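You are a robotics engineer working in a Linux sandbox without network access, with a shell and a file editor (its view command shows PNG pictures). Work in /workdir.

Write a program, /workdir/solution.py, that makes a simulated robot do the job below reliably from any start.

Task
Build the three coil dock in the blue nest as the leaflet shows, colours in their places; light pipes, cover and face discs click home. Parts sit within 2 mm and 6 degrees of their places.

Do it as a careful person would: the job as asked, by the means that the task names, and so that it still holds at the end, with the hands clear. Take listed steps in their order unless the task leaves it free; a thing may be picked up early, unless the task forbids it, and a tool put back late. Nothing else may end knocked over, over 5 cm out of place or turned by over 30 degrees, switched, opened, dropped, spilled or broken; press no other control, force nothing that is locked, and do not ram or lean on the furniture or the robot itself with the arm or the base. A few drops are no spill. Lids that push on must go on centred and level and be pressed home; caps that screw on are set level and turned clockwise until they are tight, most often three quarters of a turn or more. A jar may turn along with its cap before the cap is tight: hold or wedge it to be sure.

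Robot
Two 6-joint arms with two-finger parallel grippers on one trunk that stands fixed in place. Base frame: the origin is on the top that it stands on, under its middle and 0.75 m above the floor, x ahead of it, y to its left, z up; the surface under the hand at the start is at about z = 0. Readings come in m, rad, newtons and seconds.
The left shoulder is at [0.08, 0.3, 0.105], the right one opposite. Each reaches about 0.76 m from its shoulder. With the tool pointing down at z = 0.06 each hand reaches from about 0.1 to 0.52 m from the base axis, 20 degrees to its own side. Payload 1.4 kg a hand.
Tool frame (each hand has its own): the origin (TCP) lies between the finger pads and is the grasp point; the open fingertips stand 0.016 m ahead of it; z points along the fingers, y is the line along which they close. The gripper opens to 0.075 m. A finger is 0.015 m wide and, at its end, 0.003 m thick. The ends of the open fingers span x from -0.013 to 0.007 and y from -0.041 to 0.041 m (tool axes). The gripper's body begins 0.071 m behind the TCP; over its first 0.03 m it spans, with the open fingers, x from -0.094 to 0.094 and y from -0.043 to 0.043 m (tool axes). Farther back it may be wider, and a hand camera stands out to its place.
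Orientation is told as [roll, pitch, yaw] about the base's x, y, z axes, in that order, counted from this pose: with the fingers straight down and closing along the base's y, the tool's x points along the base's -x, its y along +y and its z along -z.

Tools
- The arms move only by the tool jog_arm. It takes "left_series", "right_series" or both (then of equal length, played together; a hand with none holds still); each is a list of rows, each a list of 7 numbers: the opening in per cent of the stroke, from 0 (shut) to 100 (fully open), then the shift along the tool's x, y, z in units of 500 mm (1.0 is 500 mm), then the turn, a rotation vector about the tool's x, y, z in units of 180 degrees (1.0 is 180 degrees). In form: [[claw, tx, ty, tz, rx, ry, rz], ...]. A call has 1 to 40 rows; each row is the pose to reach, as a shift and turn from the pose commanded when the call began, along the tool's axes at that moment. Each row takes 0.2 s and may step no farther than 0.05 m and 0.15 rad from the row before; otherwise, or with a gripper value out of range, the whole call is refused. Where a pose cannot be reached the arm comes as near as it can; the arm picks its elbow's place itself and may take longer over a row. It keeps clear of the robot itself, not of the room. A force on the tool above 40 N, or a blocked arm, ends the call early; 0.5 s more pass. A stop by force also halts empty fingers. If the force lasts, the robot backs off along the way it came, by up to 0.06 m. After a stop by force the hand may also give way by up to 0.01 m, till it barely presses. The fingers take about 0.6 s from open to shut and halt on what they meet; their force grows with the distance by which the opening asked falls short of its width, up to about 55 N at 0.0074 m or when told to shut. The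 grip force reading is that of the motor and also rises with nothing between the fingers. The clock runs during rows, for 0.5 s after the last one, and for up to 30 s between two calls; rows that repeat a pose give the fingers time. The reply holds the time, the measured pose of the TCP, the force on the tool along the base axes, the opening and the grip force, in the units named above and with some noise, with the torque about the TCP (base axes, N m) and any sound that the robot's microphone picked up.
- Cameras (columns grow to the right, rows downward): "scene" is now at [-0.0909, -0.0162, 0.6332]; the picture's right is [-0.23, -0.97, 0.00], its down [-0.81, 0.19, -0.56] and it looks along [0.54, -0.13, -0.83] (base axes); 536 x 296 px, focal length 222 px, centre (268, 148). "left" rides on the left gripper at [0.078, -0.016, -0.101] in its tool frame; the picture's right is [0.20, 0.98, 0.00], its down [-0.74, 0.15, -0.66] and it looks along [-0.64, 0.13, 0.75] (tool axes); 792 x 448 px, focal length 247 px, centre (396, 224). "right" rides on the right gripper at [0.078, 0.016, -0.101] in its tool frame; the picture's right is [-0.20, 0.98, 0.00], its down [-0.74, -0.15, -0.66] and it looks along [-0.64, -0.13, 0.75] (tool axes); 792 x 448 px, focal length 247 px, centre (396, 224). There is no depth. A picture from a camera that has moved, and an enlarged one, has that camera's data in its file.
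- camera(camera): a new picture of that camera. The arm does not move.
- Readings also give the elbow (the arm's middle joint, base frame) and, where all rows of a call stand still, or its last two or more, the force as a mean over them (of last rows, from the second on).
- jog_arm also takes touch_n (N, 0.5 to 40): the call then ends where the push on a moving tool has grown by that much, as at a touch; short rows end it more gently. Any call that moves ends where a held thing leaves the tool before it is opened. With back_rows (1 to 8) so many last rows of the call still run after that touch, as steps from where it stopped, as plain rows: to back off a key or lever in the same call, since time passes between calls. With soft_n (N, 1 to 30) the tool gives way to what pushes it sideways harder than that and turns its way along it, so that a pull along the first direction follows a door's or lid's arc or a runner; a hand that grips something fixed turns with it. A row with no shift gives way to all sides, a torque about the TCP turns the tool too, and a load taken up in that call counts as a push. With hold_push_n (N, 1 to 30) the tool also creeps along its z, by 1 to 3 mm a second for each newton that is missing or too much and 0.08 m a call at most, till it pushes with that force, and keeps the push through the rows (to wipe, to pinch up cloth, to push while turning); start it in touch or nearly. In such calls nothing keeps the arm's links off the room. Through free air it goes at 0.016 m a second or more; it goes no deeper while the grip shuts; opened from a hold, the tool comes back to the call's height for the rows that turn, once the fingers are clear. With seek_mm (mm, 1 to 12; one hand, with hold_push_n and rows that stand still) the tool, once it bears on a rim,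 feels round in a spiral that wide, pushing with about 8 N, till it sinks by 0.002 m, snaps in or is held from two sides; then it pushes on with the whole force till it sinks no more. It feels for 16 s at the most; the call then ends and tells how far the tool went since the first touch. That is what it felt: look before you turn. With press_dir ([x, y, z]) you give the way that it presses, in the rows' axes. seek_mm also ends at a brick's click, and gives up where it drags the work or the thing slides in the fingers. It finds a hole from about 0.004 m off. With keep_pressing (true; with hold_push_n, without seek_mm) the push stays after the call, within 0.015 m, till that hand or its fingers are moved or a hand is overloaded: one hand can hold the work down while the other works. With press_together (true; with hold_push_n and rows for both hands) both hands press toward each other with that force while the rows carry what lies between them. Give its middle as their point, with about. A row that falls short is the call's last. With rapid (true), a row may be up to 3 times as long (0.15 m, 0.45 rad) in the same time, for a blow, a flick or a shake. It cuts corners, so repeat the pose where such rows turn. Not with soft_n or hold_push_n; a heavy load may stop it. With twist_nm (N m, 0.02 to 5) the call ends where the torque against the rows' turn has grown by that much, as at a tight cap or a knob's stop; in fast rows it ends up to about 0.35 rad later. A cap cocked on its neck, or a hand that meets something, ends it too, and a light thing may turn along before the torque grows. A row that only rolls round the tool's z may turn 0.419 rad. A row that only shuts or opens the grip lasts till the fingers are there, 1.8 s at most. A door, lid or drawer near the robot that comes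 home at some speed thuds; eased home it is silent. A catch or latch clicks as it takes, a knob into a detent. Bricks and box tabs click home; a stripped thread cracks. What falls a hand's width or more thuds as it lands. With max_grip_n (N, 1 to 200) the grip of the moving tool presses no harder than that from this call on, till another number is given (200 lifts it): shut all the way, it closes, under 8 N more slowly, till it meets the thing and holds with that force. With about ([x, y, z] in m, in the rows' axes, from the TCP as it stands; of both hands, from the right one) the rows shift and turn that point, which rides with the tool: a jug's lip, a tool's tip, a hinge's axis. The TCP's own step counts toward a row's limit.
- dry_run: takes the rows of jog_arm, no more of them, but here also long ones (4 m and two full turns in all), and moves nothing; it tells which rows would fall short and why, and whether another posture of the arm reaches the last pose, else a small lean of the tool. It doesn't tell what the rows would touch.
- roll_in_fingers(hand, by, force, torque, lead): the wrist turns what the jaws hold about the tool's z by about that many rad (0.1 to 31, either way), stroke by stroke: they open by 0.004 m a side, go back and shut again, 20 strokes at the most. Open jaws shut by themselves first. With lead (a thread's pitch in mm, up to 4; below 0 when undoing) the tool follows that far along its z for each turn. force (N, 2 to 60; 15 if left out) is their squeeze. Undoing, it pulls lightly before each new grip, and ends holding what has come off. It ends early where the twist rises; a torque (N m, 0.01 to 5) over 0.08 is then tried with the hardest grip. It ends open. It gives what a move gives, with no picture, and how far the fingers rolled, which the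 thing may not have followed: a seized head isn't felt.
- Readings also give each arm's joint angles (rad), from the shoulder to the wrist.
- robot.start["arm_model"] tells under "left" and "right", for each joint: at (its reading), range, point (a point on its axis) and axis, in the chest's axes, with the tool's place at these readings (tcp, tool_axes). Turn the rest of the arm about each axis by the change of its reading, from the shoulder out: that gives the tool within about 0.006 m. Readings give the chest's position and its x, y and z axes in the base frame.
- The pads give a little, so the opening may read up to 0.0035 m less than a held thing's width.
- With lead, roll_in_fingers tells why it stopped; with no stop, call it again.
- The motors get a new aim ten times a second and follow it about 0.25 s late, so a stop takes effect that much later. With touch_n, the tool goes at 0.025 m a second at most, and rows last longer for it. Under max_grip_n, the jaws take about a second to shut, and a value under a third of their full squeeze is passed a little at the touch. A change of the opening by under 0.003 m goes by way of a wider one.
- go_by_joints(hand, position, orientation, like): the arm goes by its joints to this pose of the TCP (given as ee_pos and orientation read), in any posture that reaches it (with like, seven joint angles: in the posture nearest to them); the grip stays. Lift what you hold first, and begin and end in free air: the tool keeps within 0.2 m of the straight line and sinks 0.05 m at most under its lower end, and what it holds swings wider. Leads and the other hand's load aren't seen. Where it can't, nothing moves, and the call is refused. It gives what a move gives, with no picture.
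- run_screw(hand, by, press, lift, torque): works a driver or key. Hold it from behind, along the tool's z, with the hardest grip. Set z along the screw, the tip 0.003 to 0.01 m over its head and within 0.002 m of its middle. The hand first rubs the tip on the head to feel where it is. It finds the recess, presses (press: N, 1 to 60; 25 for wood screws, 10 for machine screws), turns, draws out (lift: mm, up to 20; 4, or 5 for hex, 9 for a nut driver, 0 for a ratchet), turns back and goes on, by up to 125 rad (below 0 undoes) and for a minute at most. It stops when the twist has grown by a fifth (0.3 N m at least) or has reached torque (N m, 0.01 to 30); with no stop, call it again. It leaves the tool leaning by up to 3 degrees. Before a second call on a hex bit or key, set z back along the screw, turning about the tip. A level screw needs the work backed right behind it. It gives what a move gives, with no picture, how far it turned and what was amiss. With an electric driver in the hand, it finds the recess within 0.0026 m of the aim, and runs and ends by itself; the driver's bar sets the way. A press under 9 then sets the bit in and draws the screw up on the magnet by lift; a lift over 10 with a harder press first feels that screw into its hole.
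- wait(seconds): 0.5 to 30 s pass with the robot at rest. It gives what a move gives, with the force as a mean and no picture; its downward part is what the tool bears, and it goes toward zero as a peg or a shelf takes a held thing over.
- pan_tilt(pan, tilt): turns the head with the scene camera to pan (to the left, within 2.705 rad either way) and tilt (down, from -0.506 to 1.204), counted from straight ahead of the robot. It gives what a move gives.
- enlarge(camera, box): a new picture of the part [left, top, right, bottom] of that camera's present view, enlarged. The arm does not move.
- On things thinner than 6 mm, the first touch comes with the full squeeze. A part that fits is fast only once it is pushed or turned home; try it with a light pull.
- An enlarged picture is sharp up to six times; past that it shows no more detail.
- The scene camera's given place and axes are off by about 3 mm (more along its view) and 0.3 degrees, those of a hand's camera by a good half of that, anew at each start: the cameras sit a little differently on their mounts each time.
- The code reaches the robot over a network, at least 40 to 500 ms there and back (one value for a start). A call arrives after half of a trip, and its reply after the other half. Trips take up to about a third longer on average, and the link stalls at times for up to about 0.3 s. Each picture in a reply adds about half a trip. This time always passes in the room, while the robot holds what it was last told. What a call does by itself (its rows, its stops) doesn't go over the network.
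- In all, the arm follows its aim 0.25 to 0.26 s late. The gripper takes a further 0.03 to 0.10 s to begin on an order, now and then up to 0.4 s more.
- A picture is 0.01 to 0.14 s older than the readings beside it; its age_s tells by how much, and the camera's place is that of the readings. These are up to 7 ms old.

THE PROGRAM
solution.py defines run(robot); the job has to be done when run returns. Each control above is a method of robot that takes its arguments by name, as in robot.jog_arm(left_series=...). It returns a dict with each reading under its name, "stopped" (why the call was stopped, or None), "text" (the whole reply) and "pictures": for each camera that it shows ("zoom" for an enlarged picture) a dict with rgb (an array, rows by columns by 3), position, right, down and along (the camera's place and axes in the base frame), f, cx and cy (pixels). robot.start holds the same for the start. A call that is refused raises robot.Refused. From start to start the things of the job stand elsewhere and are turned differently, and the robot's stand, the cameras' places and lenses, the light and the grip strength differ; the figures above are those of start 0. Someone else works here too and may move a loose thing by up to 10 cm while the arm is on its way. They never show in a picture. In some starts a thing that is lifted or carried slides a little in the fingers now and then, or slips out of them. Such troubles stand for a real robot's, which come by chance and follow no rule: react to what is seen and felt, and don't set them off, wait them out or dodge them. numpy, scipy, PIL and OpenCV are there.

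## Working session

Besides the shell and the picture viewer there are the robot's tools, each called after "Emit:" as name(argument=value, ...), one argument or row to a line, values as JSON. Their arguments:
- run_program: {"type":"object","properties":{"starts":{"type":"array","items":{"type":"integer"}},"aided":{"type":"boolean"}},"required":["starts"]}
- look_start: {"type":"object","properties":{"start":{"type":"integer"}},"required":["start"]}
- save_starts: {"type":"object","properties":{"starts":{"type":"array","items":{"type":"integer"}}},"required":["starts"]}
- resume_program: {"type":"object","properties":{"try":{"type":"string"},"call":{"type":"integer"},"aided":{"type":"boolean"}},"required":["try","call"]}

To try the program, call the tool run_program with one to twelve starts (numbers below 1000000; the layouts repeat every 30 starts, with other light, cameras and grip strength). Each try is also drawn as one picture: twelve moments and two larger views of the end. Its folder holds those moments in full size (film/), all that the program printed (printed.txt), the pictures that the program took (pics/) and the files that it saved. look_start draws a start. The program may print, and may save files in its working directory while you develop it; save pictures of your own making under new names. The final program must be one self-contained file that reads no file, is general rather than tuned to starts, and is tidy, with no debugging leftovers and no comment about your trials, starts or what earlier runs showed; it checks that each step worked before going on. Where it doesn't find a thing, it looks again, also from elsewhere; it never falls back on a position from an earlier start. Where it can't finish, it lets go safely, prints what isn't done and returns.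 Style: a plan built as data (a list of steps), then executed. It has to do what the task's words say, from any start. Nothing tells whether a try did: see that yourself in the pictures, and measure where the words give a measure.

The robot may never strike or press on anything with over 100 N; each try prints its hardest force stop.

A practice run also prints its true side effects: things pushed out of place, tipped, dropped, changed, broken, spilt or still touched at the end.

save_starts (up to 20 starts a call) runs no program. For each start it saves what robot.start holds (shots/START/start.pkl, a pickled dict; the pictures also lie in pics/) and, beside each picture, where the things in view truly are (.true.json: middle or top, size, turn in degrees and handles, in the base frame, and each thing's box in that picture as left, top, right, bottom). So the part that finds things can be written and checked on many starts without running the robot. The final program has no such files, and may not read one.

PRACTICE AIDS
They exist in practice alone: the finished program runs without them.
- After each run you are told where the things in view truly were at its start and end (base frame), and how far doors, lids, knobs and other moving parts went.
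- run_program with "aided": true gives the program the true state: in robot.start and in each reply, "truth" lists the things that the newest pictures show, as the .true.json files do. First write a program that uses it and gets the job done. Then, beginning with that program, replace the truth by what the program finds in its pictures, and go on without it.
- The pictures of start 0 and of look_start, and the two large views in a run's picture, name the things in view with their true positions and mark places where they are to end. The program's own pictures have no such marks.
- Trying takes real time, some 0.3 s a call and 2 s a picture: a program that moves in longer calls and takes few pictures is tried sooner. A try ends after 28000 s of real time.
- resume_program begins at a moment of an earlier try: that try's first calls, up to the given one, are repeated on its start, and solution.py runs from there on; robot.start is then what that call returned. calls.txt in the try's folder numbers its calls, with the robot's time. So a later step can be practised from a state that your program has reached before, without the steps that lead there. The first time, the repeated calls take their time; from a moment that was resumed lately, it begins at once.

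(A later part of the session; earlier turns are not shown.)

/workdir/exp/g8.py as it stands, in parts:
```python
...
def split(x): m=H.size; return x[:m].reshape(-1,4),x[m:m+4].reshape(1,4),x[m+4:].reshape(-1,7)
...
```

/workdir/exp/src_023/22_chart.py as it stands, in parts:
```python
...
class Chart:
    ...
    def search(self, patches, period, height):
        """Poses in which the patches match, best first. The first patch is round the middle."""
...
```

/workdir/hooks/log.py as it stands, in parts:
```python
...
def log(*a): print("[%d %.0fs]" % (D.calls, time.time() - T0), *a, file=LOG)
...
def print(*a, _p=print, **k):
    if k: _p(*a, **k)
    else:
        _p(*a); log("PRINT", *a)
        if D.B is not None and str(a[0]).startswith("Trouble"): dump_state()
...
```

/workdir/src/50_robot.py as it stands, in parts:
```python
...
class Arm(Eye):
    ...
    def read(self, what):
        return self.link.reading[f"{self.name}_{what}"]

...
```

Emit:
run_program(
  starts=[129,109,120,122,123,140,115,117,118,1003],
)

```text
start 129: the program ran to its end; ended at 1183 s after 633 calls; force stops 0; side effects: none; picture: runs/026_start129/film.png
truly, at the start (base frame, m): dock floor middle [0.169, 0.558, 0.024], turned 55.0 degrees; green circuit board middle [0.314, 0.556, 0.018], turned -89.0 degrees; small fan middle [0.171, -0.065, 0.007], turned 3.0 degrees; finned heat sink middle [0.364, -0.239, 0.005], turned 9.0 degrees; ferrite disc middle [0.237, -0.005, 0.016], turned -90.0 degrees; blue rimmed coil middle [0.313, -0.08, 0.017], turned -90.0 degrees; finned heat sink middle [0.203, 0.207, 0.005], turned -94.0 degrees; ferrite disc middle [0.237, -0.08, 0.016], turned -90.0 degrees; yellow rimmed coil middle [0.313, -0.155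, 0.017], turned -90.0 degrees; finned heat sink middle [0.092, -0.059, 0.005], turned 44.0 degrees; ferrite disc middle [0.237, -0.155, 0.016], turned -90.0 degrees; red rimmed coil middle [0.313, -0.005, 0.017], turned -90.0 degrees; light pipe middle [0.395, 0.021, 0.012], turned -6.0 degrees; white dock cover middle [0.441, 0.513, 0.017], turned -90.0 degrees; black face disc middle [0.461, 0.004, 0.005], turned -152.0 degrees; grey face disc middle [0.592, 0.018, 0.005], turned 48.0 degrees
truly, at the end (base frame, m): dock floor middle [0.3, 0.23, 0.026], turned -90.0 degrees; green circuit board middle [0.299, 0.23, 0.026], turned -90.0 degrees; small fan middle [0.299, 0.344, 0.03], turned 0.0 degrees; blue rimmed coil middle [0.299, 0.302, 0.038], turned 135.0 degrees; ferrite disc middle [0.299, 0.228, 0.035], turned 12.0 degrees; yellow rimmed coil middle [0.299, 0.228, 0.038], turned 75.0 degrees; ferrite disc middle [0.299, 0.154, 0.035], turned 164.0 degrees; red rimmed coil middle [0.299, 0.154, 0.038], turned -74.0 degrees; light pipe middle [0.299, 0.191, 0.036], turned -96.0 degrees; light pipe middle [0.299, 0.265, 0.036], turned 110.0 degrees; light pipe middle [0.299, 0.117, 0.036], turned -120.0 degrees; white dock cover middle [0.3, 0.23, 0.031], turned -90.0 degrees; black face disc middle [0.299, 0.302, 0.048], turned 88.0 degrees; grey face disc middle [0.3, 0.228, 0.048], turned -116.0 degrees; pink face disc middle [0.3, 0.154, 0.048], turned 29.0 degrees
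Trouble: the fingers do not get down beside the light pipe.
Trouble: the fingers do not get down beside the light pipe.
The dock is built.

start 109: the program ran to its end; ended at 1196 s after 597 calls; force stops 0; side effects: none; picture: runs/026_start109/film.png
truly, at the start (base frame, m): dock floor middle [0.147, 0.477, 0.024], turned -26.0 degrees; green circuit board middle [0.326, 0.558, 0.018], turned -91.0 degrees; small fan middle [0.232, 0.087, 0.007], turned 164.0 degrees; finned heat sink middle [0.415, 0.011, 0.005], turned 119.0 degrees; ferrite disc middle [0.237, -0.005, 0.016], turned -90.0 degrees; blue rimmed coil middle [0.313, -0.08, 0.017], turned -90.0 degrees; finned heat sink middle [0.197, 0.156, 0.005], turned 6.0 degrees; ferrite disc middle [0.237, -0.08, 0.016], turned -90.0 degrees; yellow rimmed coil middle [0.313, -0.155, 0.017], turned -90.0 degrees; finned heat sink middle [0.39, -0.22, 0.005], turned 127.0 degrees; ferrite disc middle [0.237, -0.155, 0.016], turned -90.0 degrees; red rimmed coil middle [0.313, -0.005, 0.017], turned -90.0 degrees; light pipe middle [0.468, 0.266, 0.012], turned 10.0 degrees; light pipe middle [0.594, -0.072, 0.012], turned -65.0 degrees; white dock cover middle [0.503, 0.687, 0.017], turned 120.0 degrees; black face disc middle [0.121, -0.051, 0.005], turned 71.0 degrees
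truly, at the end (base frame, m): dock floor middle [0.3, 0.23, 0.026], turned -90.0 degrees; green circuit board middle [0.3, 0.229, 0.026], turned -90.0 degrees; ferrite disc middle [0.299, 0.302, 0.035], turned 45.0 degrees; blue rimmed coil middle [0.3, 0.301, 0.038], turned 134.0 degrees; ferrite disc middle [0.299, 0.228, 0.035], turned 14.0 degrees; yellow rimmed coil middle [0.299, 0.228, 0.038], turned 75.0 degrees; finned heat sink middle [0.3, 0.154, 0.029], turned 139.0 degrees; ferrite disc middle [0.299, 0.153, 0.035], turned -168.0 degrees; red rimmed coil middle [0.3, 0.154, 0.038], turned -66.0 degrees; light pipe middle [0.3, 0.264, 0.036], turned 100.0 degrees; light pipe middle [0.299, 0.19, 0.036], turned -64.0 degrees; light pipe middle [0.299, 0.116, 0.036], turned 38.0 degrees; white dock cover middle [0.3, 0.23, 0.031], turned -90.0 degrees; black face disc middle [0.3, 0.302, 0.048], turned -139.0 degrees; grey face disc middle [0.3, 0.228, 0.048], turned -161.0 degrees; pink face disc middle [0.299, 0.154, 0.048], turned 171.0 degrees
Trouble: the fingers did not close on the ferrite.
The dock is built.

start 120: the program ran to its end; ended at 1343 s after 619 calls; force stops 0; side effects: none; picture: runs/026_start120/film.png
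truly, at the start (base frame, m): dock floor middle [0.237, 0.04, 0.027], turned -170.0 degrees; green circuit board middle [0.335, 0.305, 0.018], turned -90.0 degrees; small fan middle [0.49, -0.266, 0.007], turned 81.0 degrees; finned heat sink middle [0.436, 0.02, 0.005], turned -46.0 degrees; ferrite disc middle [0.237, -0.255, 0.016], turned -90.0 degrees; blue rimmed coil middle [0.313, -0.33, 0.017], turned -90.0 degrees; finned heat sink middle [0.473, -0.457, 0.005], turned 108.0 degrees; ferrite disc middle [0.237, -0.33, 0.016], turned -90.0 degrees; yellow rimmed coil middle [0.313, -0.405, 0.017], turned -90.0 degrees; finned heat sink middle [0.405, -0.208, 0.005], turned 7.0 degrees; red rimmed coil middle [0.313, -0.255, 0.017], turned -90.0 degrees; light pipe middle [0.447, -0.066, 0.012], turned -143.0 degrees; white dock cover middle [0.444, 0.26, 0.017], turned -88.0 degrees; black face disc middle [0.27, -0.515, 0.005], turned -108.0 degrees; grey face disc middle [0.142, -0.109, 0.005], turned -3.0 degrees; pink face disc middle [0.171, -0.201, 0.005], turned 85.0 degrees
truly, at the end (base frame, m): dock floor middle [0.3, -0.02, 0.026], turned -90.0 degrees; green circuit board middle [0.299, -0.02, 0.026], turned -90.0 degrees; ferrite disc middle [0.299, -0.022, 0.035], turned 15.0 degrees; blue rimmed coil middle [0.299, 0.052, 0.038], turned -135.0 degrees; ferrite disc middle [0.299, -0.096, 0.035], turned 32.0 degrees; yellow rimmed coil middle [0.3, -0.022, 0.038], turned -16.0 degrees; ferrite disc middle [0.299, 0.052, 0.035], turned 91.0 degrees; red rimmed coil middle [0.299, -0.096, 0.038], turned -60.0 degrees; light pipe middle [0.299, -0.133, 0.036], turned 154.0 degrees; light pipe middle [0.299, 0.015, 0.036], turned -146.0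 degrees; light pipe middle [0.299, -0.059, 0.036], turned -24.0 degrees; white dock cover middle [0.3, -0.02, 0.031], turned -90.0 degrees; black face disc middle [0.3, 0.052, 0.048], turned 27.0 degrees; grey face disc middle [0.3, -0.022, 0.048], turned 11.0 degrees; pink face disc middle [0.3, -0.096, 0.048], turned 167.0 degrees
Trouble: the left arm was stopped: stopped in row 22 (left hand): the held thing left the tool; the commanded pose is now the measured one.
Trouble: the left arm was stopped: stopped in row 11 (left hand): the held thing left the tool; the commanded pose is now the measured one.
Trouble: the right arm was stopped: stopped in row 13 (right hand): the held thing left the tool; the commanded pose is now the measured one.
The dock is built.

start 122: the program ran to its end; ended at 1316 s after 600 calls; force stops 0; side effects: none; picture: runs/026_start122/film.png
truly, at the start (base frame, m): dock floor middle [0.189, 0.357, 0.027], turned 73.0 degrees; green circuit board middle [0.316, 0.407, 0.018], turned -91.0 degrees; small fan middle [0.518, -0.355, 0.007], turned -173.0 degrees; finned heat sink middle [0.522, -0.214, 0.005], turned -32.0 degrees; ferrite disc middle [0.237, -0.155, 0.016], turned -90.0 degrees; blue rimmed coil middle [0.313, -0.23, 0.017], turned -90.0 degrees; finned heat sink middle [0.471, 0.048, 0.005], turned 113.0 degrees; ferrite disc middle [0.237, -0.23, 0.016], turned -90.0 degrees; yellow rimmed coil middle [0.313, -0.305, 0.017], turned -90.0 degrees; finned heat sink middle [0.39, 0.108, 0.005], turned 7.0 degrees; ferrite disc middle [0.237, -0.305, 0.016], turned -90.0 degrees; red rimmed coil middle [0.313, -0.155, 0.017], turned -90.0 degrees; white dock cover middle [0.5, 0.494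, 0.017], turned -91.0 degrees; black face disc middle [0.432, -0.08, 0.005], turned 21.0 degrees; grey face disc middle [0.151, -0.203, 0.005], turned 32.0 degrees; pink face disc middle [0.408, -0.462, 0.005], turned 160.0 degrees
truly, at the end (base frame, m): dock floor middle [0.3, 0.08, 0.026], turned -90.0 degrees; green circuit board middle [0.3, 0.08, 0.026], turned -90.0 degrees; ferrite disc middle [0.299, 0.153, 0.035], turned 150.0 degrees; blue rimmed coil middle [0.299, 0.153, 0.038], turned -165.0 degrees; ferrite disc middle [0.3, 0.078, 0.035], turned 135.0 degrees; yellow rimmed coil middle [0.299, 0.078, 0.038], turned 75.0 degrees; ferrite disc middle [0.299, 0.004, 0.035], turned -16.0 degrees; red rimmed coil middle [0.299, 0.005, 0.038], turned -60.0 degrees; light pipe middle [0.3, 0.115, 0.036], turned 115.0 degrees; light pipe middle [0.299, 0.041, 0.036], turned -74.0 degrees; light pipe middle [0.299, -0.033, 0.036], turned -28.0 degrees; white dock cover middle [0.3, 0.08, 0.031], turned -90.0 degrees; black face disc middle [0.3, 0.152, 0.048], turned -143.0 degrees; grey face disc middle [0.3, 0.078, 0.048], turned 121.0 degrees; pink face disc middle [0.3, 0.004, 0.048], turned -96.0 degrees
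Trouble: the left arm was stopped: stopped in row 11 (left hand): the held thing left the tool; the commanded pose is now the measured one.
The dock is built.

start 123: the program ran to its end; ended at 1614 s after 790 calls; force stops 0; side effects: none; picture: runs/026_start123/film.png
truly, at the start (base frame, m): dock floor middle [0.225, 0.195, 0.026], turned 87.0 degrees; green circuit board middle [0.307, 0.457, 0.018], turned -89.0 degrees; small fan middle [0.417, -0.328, 0.007], turned 52.0 degrees; finned heat sink middle [0.415, 0.104, 0.005], turned 119.0 degrees; ferrite disc middle [0.237, -0.105, 0.016], turned -90.0 degrees; blue rimmed coil middle [0.313, -0.18, 0.017], turned -90.0 degrees; finned heat sink middle [0.069, -0.103, 0.005], turned 4.0 degrees; ferrite disc middle [0.237, -0.18, 0.016], turned -90.0 degrees; yellow rimmed coil middle [0.313, -0.255, 0.017], turned -90.0 degrees; finned heat sink middle [0.478, -0.363, 0.005], turned -1.0 degrees; ferrite disc middle [0.237, -0.255, 0.016], turned -90.0 degrees; red rimmed coil middle [0.313, -0.105, 0.017], turned -90.0 degrees; light pipe middle [0.412, -0.067, 0.012], turned -4.0 degrees; light pipe middle [0.416, 0.325, 0.012], turned -171.0 degrees; light pipe middle [0.404, 0.16, 0.012], turned 4.0 degrees; white dock cover middle [0.526, 0.517, 0.017], turned -103.0 degrees
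truly, at the end (base frame, m): dock floor middle [0.3, 0.13, 0.026], turned -90.0 degrees; green circuit board middle [0.3, 0.13, 0.026], turned -90.0 degrees; ferrite disc middle [0.3, 0.203, 0.035], turned 149.0 degrees; blue rimmed coil middle [0.3, 0.202, 0.038], turned 110.0 degrees; finned heat sink middle [0.3, 0.129, 0.029], turned -107.0 degrees; ferrite disc middle [0.3, 0.128, 0.035], turned -13.0 degrees; yellow rimmed coil middle [0.3, 0.128, 0.038], turned 74.0 degrees; ferrite disc middle [0.3, 0.054, 0.035], turned 73.0 degrees; red rimmed coil middle [0.3, 0.054, 0.038], turned 44.0 degrees; light pipe middle [0.299, 0.017, 0.036], turned 176.0 degrees; light pipe middle [0.3, 0.165, 0.036], turned 159.0 degrees; light pipe middle [0.3, 0.091, 0.036], turned 32.0 degrees; white dock cover middle [0.3, 0.13, 0.031], turned -90.0 degrees; black face disc middle [0.3, 0.202, 0.048], turned 85.0 degrees; grey face disc middle [0.3, 0.128, 0.048], turned 162.0 degrees; pink face disc middle [0.3, 0.054, 0.048], turned -153.0 degrees
The dock is built.

start 140: the program ran to its end; ended at 2015 s after 933 calls; force stops 0; side effects: none; picture: runs/026_start140/film.png
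truly, at the start (base frame, m): dock floor middle [0.17, 0.138, 0.016], turned -83.0 degrees; green circuit board middle [0.335, 0.255, 0.018], turned -90.0 degrees; small fan middle [0.508, -0.383, 0.007], turned -130.0 degrees; finned heat sink middle [0.389, -0.537, 0.005], turned 168.0 degrees; ferrite disc middle [0.237, -0.305, 0.016], turned -90.0 degrees; blue rimmed coil middle [0.313, -0.38, 0.017], turned -90.0 degrees; finned heat sink middle [0.178, -0.171, 0.005], turned 132.0 degrees; ferrite disc middle [0.237, -0.38, 0.016], turned -90.0 degrees; yellow rimmed coil middle [0.313, -0.455, 0.017], turned -90.0 degrees; finned heat sink middle [0.523, -0.298, 0.005], turned 124.0 degrees; red rimmed coil middle [0.313, -0.305, 0.017], turned -90.0 degrees; light pipe middle [0.416, -0.028, 0.012], turned -27.0 degrees; light pipe middle [0.389, -0.147, 0.012], turned 130.0 degrees; light pipe middle [0.466, -0.373, 0.012], turned -119.0 degrees; white dock cover middle [0.526, 0.318, 0.017], turned 50.0 degrees; black face disc middle [0.23, -0.582, 0.005], turned -164.0 degrees
truly, at the end (base frame, m): dock floor middle [0.3, -0.07, 0.026], turned -90.0 degrees; green circuit board middle [0.3, -0.07, 0.026], turned -90.0 degrees; small fan middle [0.301, 0.044, 0.03], turned 0.0 degrees; ferrite disc middle [0.3, -0.146, 0.035], turned 31.0 degrees; blue rimmed coil middle [0.301, 0.002, 0.038], turned 46.0 degrees; ferrite disc middle [0.3, -0.073, 0.035], turned 46.0 degrees; yellow rimmed coil middle [0.3, -0.072, 0.038], turned -34.0 degrees; red rimmed coil middle [0.3, -0.146, 0.038], turned -60.0 degrees; white dock cover middle [0.432, 0.19, 0.025], turned 5.0 degrees; black face disc middle [0.23, -0.582, 0.005], turned -164.0 degrees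; grey face disc middle [0.447, -0.262, 0.005], turned -24.0 degrees; pink face disc middle [0.194, -0.253, 0.005], turned 41.0 degrees
Trouble: the left arm was stopped: stopped in row 40 (left hand): the held thing left the tool; the commanded pose is now the measured one.
Trouble: no cover is found that an arm can bring.
Trouble: no cover is found that an arm can bring.
CRASH

start 115: the program ran to its end; ended at 1051 s after 539 calls; force stops 0; side effects: none; picture: runs/026_start115/film.png
truly, at the start (base frame, m): dock floor middle [0.149, 0.027, 0.016], turned -95.0 degrees; green circuit board middle [0.335, 0.155, 0.018], turned -90.0 degrees; small fan middle [0.147, -0.417, 0.007], turned 0.0 degrees; finned heat sink middle [0.216, -0.229, 0.005], turned 84.0 degrees; ferrite disc middle [0.237, -0.405, 0.016], turned -90.0 degrees; blue rimmed coil middle [0.313, -0.48, 0.017], turned -90.0 degrees; finned heat sink middle [0.186, -0.32, 0.005], turned 87.0 degrees; ferrite disc middle [0.237, -0.48, 0.016], turned -90.0 degrees; yellow rimmed coil middle [0.313, -0.555, 0.017], turned -90.0 degrees; finned heat sink middle [0.417, -0.426, 0.005], turned -37.0 degrees; ferrite disc middle [0.237, -0.555, 0.016], turned -90.0 degrees; red rimmed coil middle [0.313, -0.405, 0.017], turned -90.0 degrees; white dock cover middle [0.554, 0.18, 0.017], turned -3.0 degrees; black face disc middle [0.367, -0.616, 0.005], turned 180.0 degrees; grey face disc middle [0.418, -0.344, 0.005], turned 179.0 degrees; pink face disc middle [0.513, -0.641, 0.005], turned -175.0 degrees
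truly, at the end (base frame, m): dock floor middle [0.3, -0.17, 0.026], turned -90.0 degrees; green circuit board middle [0.3, -0.171, 0.026], turned -90.0 degrees; light pipe middle [0.3, -0.136, 0.036], turned 40.0 degrees; light pipe middle [0.299, -0.284, 0.036], turned 142.0 degrees; light pipe middle [0.299, -0.21, 0.036], turned 82.0 degrees; white dock cover middle [0.3, -0.17, 0.031], turned -90.0 degrees; black face disc middle [0.299, -0.098, 0.048], turned -151.0 degrees; grey face disc middle [0.3, -0.172, 0.048], turned -91.0 degrees; pink face disc middle [0.3, -0.246, 0.048], turned -175.0 degrees
The dock is built.

start 117: the program ran to its end; ended at 1135 s after 616 calls; force stops 0; side effects: none; picture: runs/026_start117/film.png
truly, at the start (base frame, m): dock floor middle [0.261, 0.377, 0.03], turned 87.0 degrees; green circuit board middle [0.335, 0.355, 0.018], turned -90.0 degrees; small fan middle [0.181, -0.15, 0.007], turned -156.0 degrees; finned heat sink middle [0.176, -0.036, 0.005], turned 33.0 degrees; ferrite disc middle [0.237, -0.205, 0.016], turned -90.0 degrees; blue rimmed coil middle [0.313, -0.28, 0.017], turned -90.0 degrees; finned heat sink middle [0.401, -0.051, 0.005], turned 138.0 degrees; ferrite disc middle [0.237, -0.28, 0.016], turned -90.0 degrees; yellow rimmed coil middle [0.313, -0.355, 0.017], turned -90.0 degrees; finned heat sink middle [0.407, -0.428, 0.005], turned -123.0 degrees; ferrite disc middle [0.237, -0.355, 0.016], turned -90.0 degrees; red rimmed coil middle [0.313, -0.205, 0.017], turned -90.0 degrees; light pipe middle [0.389, -0.171, 0.012], turned 102.0 degrees; light pipe middle [0.451, -0.082, 0.012], turned 175.0 degrees; white dock cover middle [0.453, 0.387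, 0.017], turned -86.0 degrees; black face disc middle [0.478, -0.269, 0.005], turned 64.0 degrees
truly, at the end (base frame, m): dock floor middle [0.3, 0.03, 0.026], turned -90.0 degrees; green circuit board middle [0.3, 0.03, 0.026], turned -90.0 degrees; ferrite disc middle [0.301, -0.046, 0.035], turned -105.0 degrees; blue rimmed coil middle [0.3, 0.102, 0.038], turned -150.0 degrees; ferrite disc middle [0.3, 0.028, 0.035], turned -30.0 degrees; yellow rimmed coil middle [0.3, 0.028, 0.038], turned -40.0 degrees; red rimmed coil middle [0.301, -0.046, 0.038], turned -60.0 degrees; light pipe middle [0.3, -0.009, 0.036], turned 131.0 degrees; light pipe middle [0.3, -0.083, 0.036], turned 85.0 degrees; light pipe middle [0.3, 0.065, 0.036], turned 150.0 degrees; white dock cover middle [0.3, 0.03, 0.031], turned -90.0 degrees; black face disc middle [0.3, 0.102, 0.048], turned 154.0 degrees; grey face disc middle [0.3, 0.028, 0.048], turned 62.0 degrees; pink face disc middle [0.3, -0.046, 0.048], turned 81.0 degrees
Trouble: the right arm was stopped: stopped in row 22 (right hand): the held thing left the tool; the commanded pose is now the measured one.
Trouble: the right arm was stopped: stopped in row 18 (right hand): the held thing left the tool; the commanded pose is now the measured one.
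The dock is built.

start 118: the program ran to its end; ended at 1180 s after 582 calls; force stops 0; side effects: none; picture: runs/026_start118/film.png
truly, at the start (base frame, m): dock floor middle [0.227, 0.107, 0.026], turned -37.0 degrees; green circuit board middle [0.335, 0.355, 0.018], turned -90.0 degrees; small fan middle [0.502, -0.39, 0.007], turned 4.0 degrees; finned heat sink middle [0.197, -0.105, 0.005], turned 153.0 degrees; ferrite disc middle [0.237, -0.205, 0.016], turned -90.0 degrees; blue rimmed coil middle [0.313, -0.28, 0.017], turned -90.0 degrees; finned heat sink middle [0.398, -0.022, 0.005], turned -170.0 degrees; ferrite disc middle [0.237, -0.28, 0.016], turned -90.0 degrees; yellow rimmed coil middle [0.313, -0.355, 0.017], turned -90.0 degrees; finned heat sink middle [0.381, -0.423, 0.005], turned -168.0 degrees; ferrite disc middle [0.237, -0.355, 0.016], turned -90.0 degrees; red rimmed coil middle [0.313, -0.205, 0.017], turned -90.0 degrees; light pipe middle [0.45, -0.127, 0.012], turned -78.0 degrees; light pipe middle [0.458, 0.209, 0.012], turned 56.0 degrees; light pipe middle [0.394, 0.116, 0.012], turned -24.0 degrees; white dock cover middle [0.439, 0.39, 0.017], turned -84.0 degrees
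truly, at the end (base frame, m): dock floor middle [0.3, 0.03, 0.026], turned -90.0 degrees; green circuit board middle [0.3, 0.03, 0.026], turned -90.0 degrees; ferrite disc middle [0.3, 0.102, 0.035], turned -133.0 degrees; blue rimmed coil middle [0.3, 0.102, 0.038], turned -150.0 degrees; ferrite disc middle [0.3, 0.028, 0.035], turned 76.0 degrees; yellow rimmed coil middle [0.3, 0.028, 0.038], turned -12.0 degrees; ferrite disc middle [0.3, -0.046, 0.035], turned 45.0 degrees; red rimmed coil middle [0.3, -0.046, 0.038], turned -62.0 degrees; light pipe middle [0.3, -0.083, 0.036], turned -154.0 degrees; light pipe middle [0.3, -0.009, 0.036], turned 26.0 degrees; light pipe middle [0.3, 0.065, 0.036], turned 32.0 degrees; white dock cover middle [0.3, 0.03, 0.031], turned -90.0 degrees; black face disc middle [0.3, 0.102, 0.048], turned 37.0 degrees; grey face disc middle [0.3, 0.028, 0.048], turned -23.0 degrees; pink face disc middle [0.3, -0.046, 0.048], turned -16.0 degrees
The dock is built.

start 1003: the program ran to its end; ended at 1721 s after 954 calls; force stops 0; side effects: none; picture: runs/026_start1003/film.png
truly, at the start (base frame, m): dock floor middle [0.261, 0.102, 0.029], turned 90.0 degrees; green circuit board middle [0.335, 0.305, 0.018], turned -90.0 degrees; small fan middle [0.507, -0.301, 0.007], turned -86.0 degrees; finned heat sink middle [0.354, -0.55, 0.005], turned 74.0 degrees; ferrite disc middle [0.237, -0.255, 0.016], turned -90.0 degrees; blue rimmed coil middle [0.313, -0.33, 0.017], turned -90.0 degrees; finned heat sink middle [0.426, -0.449, 0.005], turned 12.0 degrees; ferrite disc middle [0.237, -0.33, 0.016], turned -90.0 degrees; yellow rimmed coil middle [0.313, -0.405, 0.017], turned -90.0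 degrees; finned heat sink middle [0.447, -0.251, 0.005], turned 77.0 degrees; red rimmed coil middle [0.313, -0.255, 0.017], turned -90.0 degrees; light pipe middle [0.406, 0.039, 0.012], turned -106.0 degrees; light pipe middle [0.359, 0.04, 0.012], turned 127.0 degrees; white dock cover middle [0.443, 0.297, 0.017], turned 87.0 degrees; black face disc middle [0.518, -0.445, 0.005], turned 22.0 degrees; grey face disc middle [0.411, -0.045, 0.005], turned -138.0 degrees
truly, at the end (base frame, m): dock floor middle [0.3, -0.02, 0.026], turned -90.0 degrees; green circuit board middle [0.3, -0.02, 0.026], turned -90.0 degrees; ferrite disc middle [0.3, 0.052, 0.035], turned 59.0 degrees; blue rimmed coil middle [0.3, 0.052, 0.038], turned -135.0 degrees; ferrite disc middle [0.3, -0.096, 0.035], turned 124.0 degrees; yellow rimmed coil middle [0.3, -0.022, 0.038], turned -21.0 degrees; ferrite disc middle [0.3, -0.022, 0.035], turned -12.0 degrees; red rimmed coil middle [0.3, -0.096, 0.038], turned -61.0 degrees; light pipe middle [0.3, -0.133, 0.036], turned -121.0 degrees; light pipe middle [0.3, 0.015, 0.036], turned 172.0 degrees; light pipe middle [0.195, -0.06, 0.005], turned -7.0 degrees; white dock cover middle [0.3, -0.02, 0.031], turned -90.0 degrees; black face disc middle [0.3, 0.052, 0.048], turned 127.0 degrees; grey face disc middle [0.3, -0.022, 0.048], turned 14.0 degrees; pink face disc middle [0.067, -0.196, 0.005], turned 179.0 degrees
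Trouble: the left arm was stopped: stopped in row 10 (left hand): the held thing left the tool; the commanded pose is now the measured one.
Trouble: test drop.
Trouble: test drop.
Trouble: the light pipe is not where it was seen.
Trouble: the light pipe is not where it was seen.
Trouble: the light pipe is not where it was seen.
Trouble: the light pipe is not where it was seen.
A click was not heard with the light pipe, though all was pressed again.
Trouble: the right arm was stopped: stopped in row 15 (right hand): the held thing left the tool; the commanded pose is now the measured one.
Trouble: the pink face disc is not where it was seen.
Trouble: no pink face disc is found that an arm can bring.
Trouble: no pink face disc is found that an arm can bring.
Trouble: no pink face disc is found that an arm can bring.
Trouble: no pink face disc is found that an arm can bring.
Trouble: no pink face disc is found that an arm can bring.
Trouble: no pink face disc is found that an arm can bring.
Trouble: no pink face disc is found that an arm can bring.
Stopped: gave up after 8 attempts.
Not fitted: pink face disc.
```

```bash
cd /workdir; for s in 120 122 140 117 1003; do echo == $s; grep -n "TAKE\|left the tool\|DROP\|SURVEYED" runs/026_start$s/log.txt | grep -B1 -A2 "jog_arm.*left the tool\|DROP" | grep -v PRINT | sed -E 's/^[0-9]+:\[([0-9]+) [0-9]+s\] */\1 /; s/; the commanded.*//' | cut -c1-150; done
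```

```text
== 120
55 TAKE board [0.337, 0.304, 0.013] tilt 0 to [0.3, -0.021, 0.022] left grip 0 cost 0.6 pitch -0 yaw -90 -> -90
67 !! jog_arm stopped in row 22 (left hand): the held thing left the tool
78 SURVEYED missing []
78 TAKE board [0.35, 0.135, 0.012] tilt 9 to [0.299, -0.019, 0.022] left grip 0 cost 2.0 pitch -0 yaw -82 -> -90
87 !! jog_arm stopped in row 11 (left hand): the held thing left the tool
98 SURVEYED missing []
--
573 TAKE pink face disc [0.166, -0.201, 0.0] tilt 0 to [0.295, -0.097, 0.041] right grip 0 cost 1.2 pitch -0 yaw -15 -> 90
584 !! jog_arm stopped in row 13 (right hand): the held thing left the tool
595 SURVEYED missing []
== 122
439 TAKE cover [0.499, 0.494, 0.0] tilt 0 to [0.295, 0.08, 0.013] left grip 0 cost 0.7 pitch -0 yaw -91 -> -90
456 !! jog_arm stopped in row 11 (left hand): the held thing left the tool
466 SURVEYED missing []
== 140
425 TAKE cover [0.522, 0.314, -0.0] tilt 0 to [0.292, -0.072, 0.013] left grip 0 cost 1.1 pitch 8 yaw 49 -> -90
438 !! jog_arm stopped in row 40 (left hand): the held thing left the tool
609 SURVEYED missing ['cover']
== 117
401 TAKE yellow coil [0.316, -0.358, 0.01] tilt 1 to [0.304, 0.028, 0.038] right grip 0 cost 1.3 pitch 8 yaw -16 -> 59
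412 !! jog_arm stopped in row 22 (right hand): the held thing left the tool
423 SURVEYED missing []
--
534 TAKE grey face disc [0.262, -0.439, 0.0] tilt 0 to [0.304, 0.028, 0.041] right grip 0 cost 1.3 pitch 8 yaw -30 -> 89
546 !! jog_arm stopped in row 18 (right hand): the held thing left the tool
557 SURVEYED missing []
== 1003
38 TAKE floor [0.261, 0.104, 0.013] tilt 6 to [0.301, -0.017, 0.01] left grip 0 cost 0.2 pitch -0 yaw 31 -> -150
51 !! jog_arm stopped in row 10 (left hand): the held thing left the tool
62 SURVEYED missing []
--
118 TAKE fan [0.508, -0.303, -0.0] tilt 0 to [0.302, 0.093, 0.024] right grip 0 cost 1.3 pitch 8 yaw 4 -> 90
136 DROP fan [0.45, -0.074, 0.058]
148 SURVEYED missing []
148 TAKE fan [0.441, -0.07, -0.0] tilt 20 to [0.3, 0.091, 0.024] right grip 0 cost 2.0 pitch -15 yaw 148 -> 179
175 TAKE light pipe [0.171, -0.092, 0.0] tilt 0 to [0.299, 0.012, 0.024] right grip 0 cost 0.5 pitch -0 yaw 59 -> -46
187 DROP light pipe [0.195, -0.051, 0.066]
236 SURVEYED missing []
236 TAKE light pipe [0.195, -0.052, 0.005] tilt 10 to [0.298, 0.012, 0.024] right grip 0 cost 0.4 pitch -0 yaw 60 -> 149
--
691 TAKE ferrite [0.23, -0.335, 0.014] tilt 1 to [0.297, -0.101, 0.034] right grip 0 cost 0.2 pitch -0 yaw -61 -> 59
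703 !! jog_arm stopped in row 15 (right hand): the held thing left the tool
714 SURVEYED missing []
```

```bash
cd /workdir && grep -n "CHECK red coil" runs/026_start140/log.txt | cut -c1-60; awk '/CHECK red coil/{f=1} f' runs/026_start140/log.txt | grep -v "nest OK" | sed -E 's/^\[([0-9]+) [0-9]+s\] */\1 /; s/ cpu.*//; s/ dq \[[^]]*\]//; s/  +/ /g' | cut -c1-150 | head -70
```

```text
565:[425 1351s] CHECK red coil r(-0.3 -0.0 -0.0) t(0.1 -0.4 
425 CHECK red coil r(-0.3 -0.0 -0.0) t(0.1 -0.4 0.4)
425 TAKE cover [0.522, 0.314, -0.0] tilt 0 to [0.292, -0.072, 0.013] left grip 0 cost 1.1 pitch 8 yaw 49 -> -90
426 move right n=39 at [ 292.7 -257.6 535.7] err [-1.2 -1. 0.5] F [-0. 1. 1.] w 37.1
428 move left n=48 at [519.2 311.7 72.8] err [-0.3 0.9 0.8] F [-0. 0. 1.] w 74.6
429 see#258 left cover OK 0.95 n=247 r(0.3 -0.0 0.1) t(2.5 3.9 -1.6)
431 move left n=7 at [518.2 312.1 54. ] err [-0.2 0.1 -0.9] F [3. 0. 1.] w 68.0
432 see#259 left cover OK 0.95 n=247 r(0.1 -0.2 -0.0) t(0.6 0.1 0.3)
433 move left n=7 at [517.8 312.1 32.2] err [-0.6 0. -0.8] F [0. 0. 0.] w 68.0
434 see#260 left cover OK 0.94 n=249 r(0.1 0.0 -0.0) t(-0.2 0.1 -1.0)
435 grip left 0.0 -> 57.8 N 34.4
436 move left n=12 at [519. 311.9 71.4] err [ 0.6 -0.4 -0.5] F [-3. -0. -2.] w 57.8
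437 see#261 left cover HELD OK 0.94 n=236 r(0.1 0.1 -0.0) t(0.1 0.1 -0.2)
438 !! jog_arm stopped in row 40 (left hand): the held thing left the tool; the commanded pose is now the measured one ['stopped in row 40 (left hand)
438 PRINT Trouble: the left arm was stopped: stopped in row 40 (left hand): the held thing left the tool; the commanded pose is now the measured one.
440 grip left 63.0 -> 62.7 N 0.0
442 move left n=12 at [371.8 219.1 148.3] err [-0. 0.7 1. ] F [0. 0. 0.] w 62.7
448 SCAN 3 left 6
448 see#262 left nest OK 0.75 n=235 r(-0.6 -0.0 0.0) t(-1.5 0.7 0.1)
449 move left n=34 at [296.3 256.3 532.9] err [ 2.4 -0.3 -2.3] F [0. 0. 0.] w 62.7
459 SCAN 4 scene 8
459 see#263 scene nest OK 0.78 n=1680 r(0.1 -0.0 0.0) t(0.0 1.8 0.4)
459 try scene cover [0.35 0.17] yaw -177 0.71
459 try scene cover [0.41 0.18] yaw 5 0.83
459 try scene cover [0.47 0.18] yaw -179 0.79
469 SCAN 5 scene 8
469 see#264 scene nest OK 0.94 n=1665 r(-0.0 0.1 -0.0) t(-0.7 1.0 -1.5)
469 try scene cover [0.47 0.19] yaw -177 0.64
469 try scene cover [0.35 0.18] yaw -178 0.61
470 move left n=34 at [362.4 190.1 148.3] err [ 1. -0. 0.9] F [-2. 1. -2.] w 62.7
476 SCAN 6 left 6
476 see#265 left nest OK 0.76 n=454 r(-0.5 0.2 0.0) t(-1.6 0.8 -1.3)
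477 move left n=13 at [427.8 188.6 147.5] err [1.1 1.3 0.2] F [-2. 1. -1.] w 62.7
483 SCAN 7 left 6
483 see#266 left nest FAIL 0.00 n=0 r(0.0 0.0 0.0) t(0.0 0.0 0.0)
485 move left n=41 at [295.1 257.2 533.7] err [ 1.2 0.6 -1.5] F [-1. -0. 1.] w 62.7
486 move right n=34 at [ 131.1 -376.9 140.9] err [-3.4 -1.1 -0.2] F [ 2. -0. -0.] w 37.1
491 SCAN 8 right 5
491 see#267 right nest FAIL 0.00 n=0 r(0.0 0.0 0.0) t(0.0 0.0 0.0)
492 move right n=34 at [ 292.7 -255.2 535.4] err [-1.2 1.4 0.2] F [-1. -0. -1.] w 37.1
493 move left n=27 at [215.3 316.9 121.9] err [0.7 0.7 0.6] F [-1. -1. 1.] w 62.7
497 SCAN 9 left 4
497 see#268 left nest FAIL 0.00 n=0 r(0.0 0.0 0.0) t(0.0 0.0 0.0)
499 move left n=40 at [171.2 38.9 147.9] err [-0.4 -0.1 0.6] F [-1. 1. -1.] w 62.7
505 SCAN 10 left 6
505 see#269 left nest OK 0.86 n=1431 r(0.1 -0.2 -0.1) t(1.4 -0.7 2.4)
507 move left n=43 at [290.5 256. 538.9] err [-3.4 -0.6 3.7] F [-0. -0. 1.] w 62.7
508 move right n=33 at [ 181. -224. 145.3] err [-3.4 -0.3 -1.8] F [ 1. -0. -0.] w 37.1
514 SCAN 11 right 6
514 see#270 right nest OK 0.87 n=882 r(-0.0 -0.5 -0.2) t(3.1 1.3 -1.8)
515 move right n=33 at [ 294.4 -257.6 534.4] err [ 0.5 -1. -0.8] F [ 1. -1. -1.] w 37.1
516 move left n=33 at [180.7 223.5 153.3] err [-1.5 -0.9 -0.6] F [ 1. -0. 0.] w 62.7
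522 SCAN 12 left 6
522 see#271 left nest OK 0.85 n=668 r(-0.1 0.4 -0.1) t(-2.0 -1.9 -1.3)
523 move left n=33 at [293.6 258.6 534.9] err [-0.3 2. -0.3] F [-0. -1. -0.] w 62.7
524 move right n=36 at [ 189.4 -428.2 145.5] err [-3. -2.3 -1.6] F [2. 0. 0.] w 37.1
530 SCAN 13 right 6
530 see#272 right nest FAIL 0.00 n=0 r(0.0 0.0 0.0) t(0.0 0.0 0.0)
531 move right n=36 at [ 292.1 -255.1 537.4] err [-1.8 1.6 2.2] F [-0. 1. 2.] w 37.1
532 move left n=36 at [190.8 423.7 153.1] err [-0.3 -0.2 -0.9] F [-0. -1. 1.] w 62.7
538 SCAN 14 left 6
538 see#273 left nest FAIL 0.00 n=0 r(0.0 0.0 0.0) t(0.0 0.0 0.0)
539 move left n=36 at [293.1 255.6 536.1] err [-0.8 -1. 0.8] F [0. 1. 0.] w 62.7
541 move right n=47 at [ 189.8 -617.1 142.1] err [-3.2 -1. 0.9] F [ 0. 1. -0.] w 37.1
547 SCAN 15 right 6
547 see#274 right nest FAIL 0.00 n=0 r(0.0 0.0 0.0) t(0.0 0.0 0.0)
549 move right n=47 at [ 293. -257. 534.5] err [-0.9 -0.3 -0.7] F [ 0. 1. -1.] w 37.1
551 move left n=46 at [191.8 613. 148.7] err [-0.7 0.6 1.4] F [-0. -1. -0.] w 62.7
557 SCAN 16 left 6
557 see#275 left nest FAIL 0.00 n=0 r(0.0 0.0 0.0) t(0.0 0.0 0.0)
559 move left n=50 at [393.5 49.1 135.8] err [ 0.9 -1.3 0.9] F [-1. 0. 1.] w 62.7
```

View /workdir/runs/026_start140/film.png

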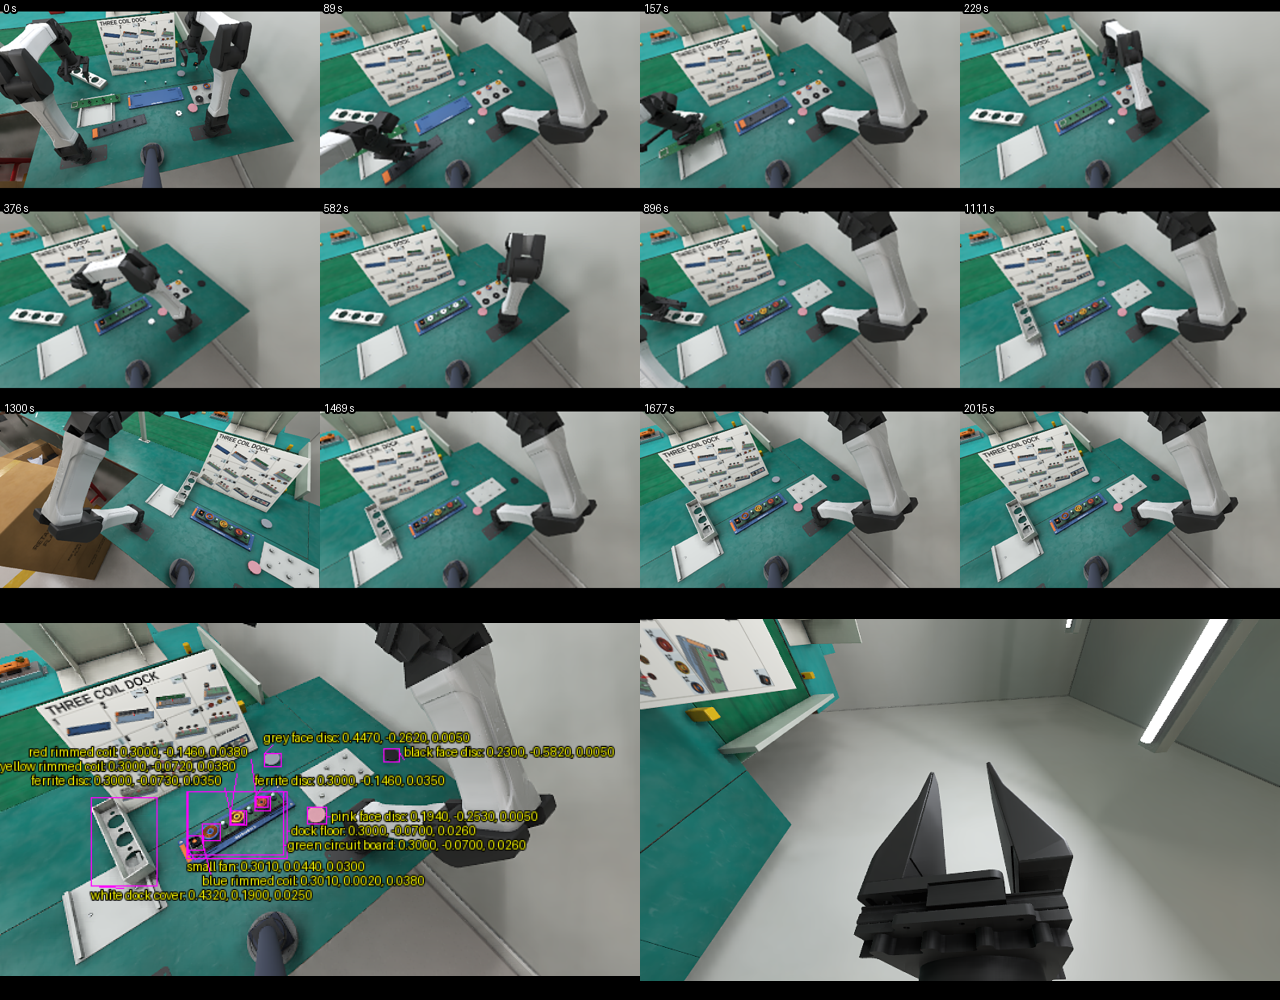

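```bash
cd /workdir && cat > /tmp/r2.py <<'E'
import glob,re
for f in sorted(glob.glob('/workdir/runs/02[0356]*/log.txt')):
    L=open(f).read().split('\n'); take=None; n=0
    for i,l in enumerate(L):
        if ' TAKE ' in l: take=l
        if ('jog_arm' in l and 'left the tool' in l):
            rise=next((x for x in L[i:i+8] if ' move ' in x),''); nxt=next((x for x in L[i:] if ' TAKE ' in x),'')
            g=lambda p,x: (re.search(p,x) or [0,'?'])[1]
            print(f.split('/')[-2][:3]+'_'+f.split('start')[1].split('/')[0],g(r'\[(\d+) ',l),g(r'TAKE (.*?\]) ',take),'row',g(r'row (\d+)',l),'tool+30',g(r'at (\[.*?\])',rise),'next',g(r'TAKE (.*?tilt \d+)',nxt),re.findall(r'heard[^\']*',' '.join(L[i:i+4])))
E
python /tmp/r2.py; awk '/TAKE pink/{f=1} f' runs/026_start1003/log.txt | grep -v "nest OK" | sed -E 's/^\[([0-9]+) [0-9]+s\] */\1 /; s/ cpu.*//; s/ dq \[[^]]*\]//; s/  +/ /g' | cut -c1-150 | head -24
```

```text
020_91 85 board [0.344, 0.452, 0.015] row 3 tool+30 [307.8 128.1  89.7] next fan [0.391, -0.298, 0.0] tilt 0 []
020_96 533 black face disc [0.314, -0.296, -0.0] row 17 tool+30 [ 325.  -196.2  104. ] next black face disc [0.331, -0.24, -0.004] tilt 1 []
023_105 86 board [0.344, 0.554, 0.015] row 10 tool+30 [304.2 224.7  69.5] next board [0.305, 0.227, 0.023] tilt 0 []
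023_106 512 black face disc [0.445, -0.39, -0.0] row 1 tool+30 [ 444.6 -395.2   50.5] next black face disc [0.446, -0.392, -0.001] tilt 0 []
025_105 504 black face disc [0.182, -0.249, -0.0] row 6 tool+30 [405.1 151.4 133.5] next black face disc [0.406, 0.149, -0.003] tilt 5 []
026_1003 51 floor [0.261, 0.104, 0.013] row 10 tool+30 [258.6 103.  104.9] next floor [0.263, 0.107, 0.015] tilt 1 []
026_1003 703 ferrite [0.23, -0.335, 0.014] row 15 tool+30 [ 257.9 -303.8  120.2] next ferrite [0.258, -0.26, 0.011] tilt 15 []
026_117 412 yellow coil [0.316, -0.358, 0.01] row 22 tool+30 [ 370.1 -219.1  121.7] next yellow coil [0.359, -0.265, 0.003] tilt 8 []
026_117 546 grey face disc [0.262, -0.439, 0.0] row 18 tool+30 [ 333.2 -376.5  118.8] next grey face disc [0.308, -0.419, -0.001] tilt 1 []
026_120 67 board [0.337, 0.304, 0.013] row 22 tool+30 [336.6 130.2 112.9] next board [0.35, 0.135, 0.012] tilt 9 []
026_120 87 board [0.35, 0.135, 0.012] row 11 tool+30 [352.  137.9  89.6] next board [0.347, 0.136, 0.012] tilt 11 []
026_120 584 pink face disc [0.166, -0.201, 0.0] row 13 tool+30 [ 186.9 -189.6  116.6] next pink face disc [0.176, -0.197, 0.001] tilt 1 []
026_122 456 cover [0.499, 0.494, 0.0] row 11 tool+30 [462.4 431.  142.9] next cover [0.499, 0.49, 0.0] tilt 1 []
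026_140 438 cover [0.522, 0.314, -0.0] row 40 tool+30 [371.8 219.1 148.3] next ? []
913 TAKE pink face disc [0.047, -0.1, 0.0] tilt 0 to [0.297, -0.101, 0.042] right grip 0 cost 1.8 pitch -8 yaw -16 -> 89
915 move right n=47 at [ 44.5 -99.3 51.1] err [-1. -0.2 0.2] F [-0. 0. 0.] w 74.8
916 see#396 right pink face disc FAIL 0.11 0.24 n=133 r(-0.3 -0.0 -0.1) t(30.0 21.2 1.4)
917 see#397 right pink face disc FAIL 0.16 0.29 n=133 r(-0.2 -0.3 -0.1) t(31.9 22.0 1.5)
917 PRINT Trouble: the pink face disc is not where it was seen.
919 move right n=10 at [ 45.6 -98.8 82.5] err [0.4 0.8 1.6] F [ 0. -0. -1.] w 74.8
920 move right n=25 at [ 43.8 -144.9 143.6] err [-0.9 0.8 0.4] F [ 0. 0. -0.] w 74.8
924 SCAN 23 right 4
924 see#398 right nest OK 0.87 n=889 r(-0.1 0.7 -0.2) t(-2.2 -0.4 3.7)
924 try right pink face disc [ 0.06 -0.19] yaw 0 0.78
924 see#399 right pink face disc OK 0.88 n=76 r(-0.0 -0.3 0.0) t(-2.3 -2.5 1.5)
924 SURVEYED missing []
925 move right n=26 at [ -62. -242.4 118.4] err [-0.8 -0.5 -0. ] F [ 0. -1. 1.] w 74.8
926 see#400 right pink face disc OK 0.74 0.75 n=125 r(0.5 1.0 0.1) t(-0.9 2.5 1.7)
926 PRINT Trouble: no pink face disc is found that an arm can bring.
928 move right n=10 at [ -62.8 -243.5 148.2] err [-0.7 0.4 0.4] F [-0. 0. -0.] w 74.8
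929 move right n=6 at [ -62.2 -241.4 119. ] err [-0.5 0.3 -0.5] F [-1. -0. 0.] w 74.8
930 see#401 right pink face disc OK 0.76 0.75 n=123 r(0.4 0.2 0.1) t(-0.9 1.7 0.4)
930 PRINT Trouble: no pink face disc is found that an arm can bring.
932 move right n=10 at [ -61.9 -241.7 148.5] err [-0.2 0.6 -0. ] F [ 1. -1. -1.] w 74.8
933 move right n=6 at [ -61.7 -240.7 119.4] err [ 0. 1. -0.2] F [-0. 0. 1.] w 74.8
934 see#402 right pink face disc OK 0.76 0.76 n=120 r(0.3 0.3 0.1) t(-1.3 1.5 -0.0)
934 PRINT Trouble: no pink face disc is found that an arm can bring.
936 move right n=10 at [ -61.9 -240.7 149.5] err [-1. 0.7 0.5] F [ 0. -1. -1.] w 74.8
```

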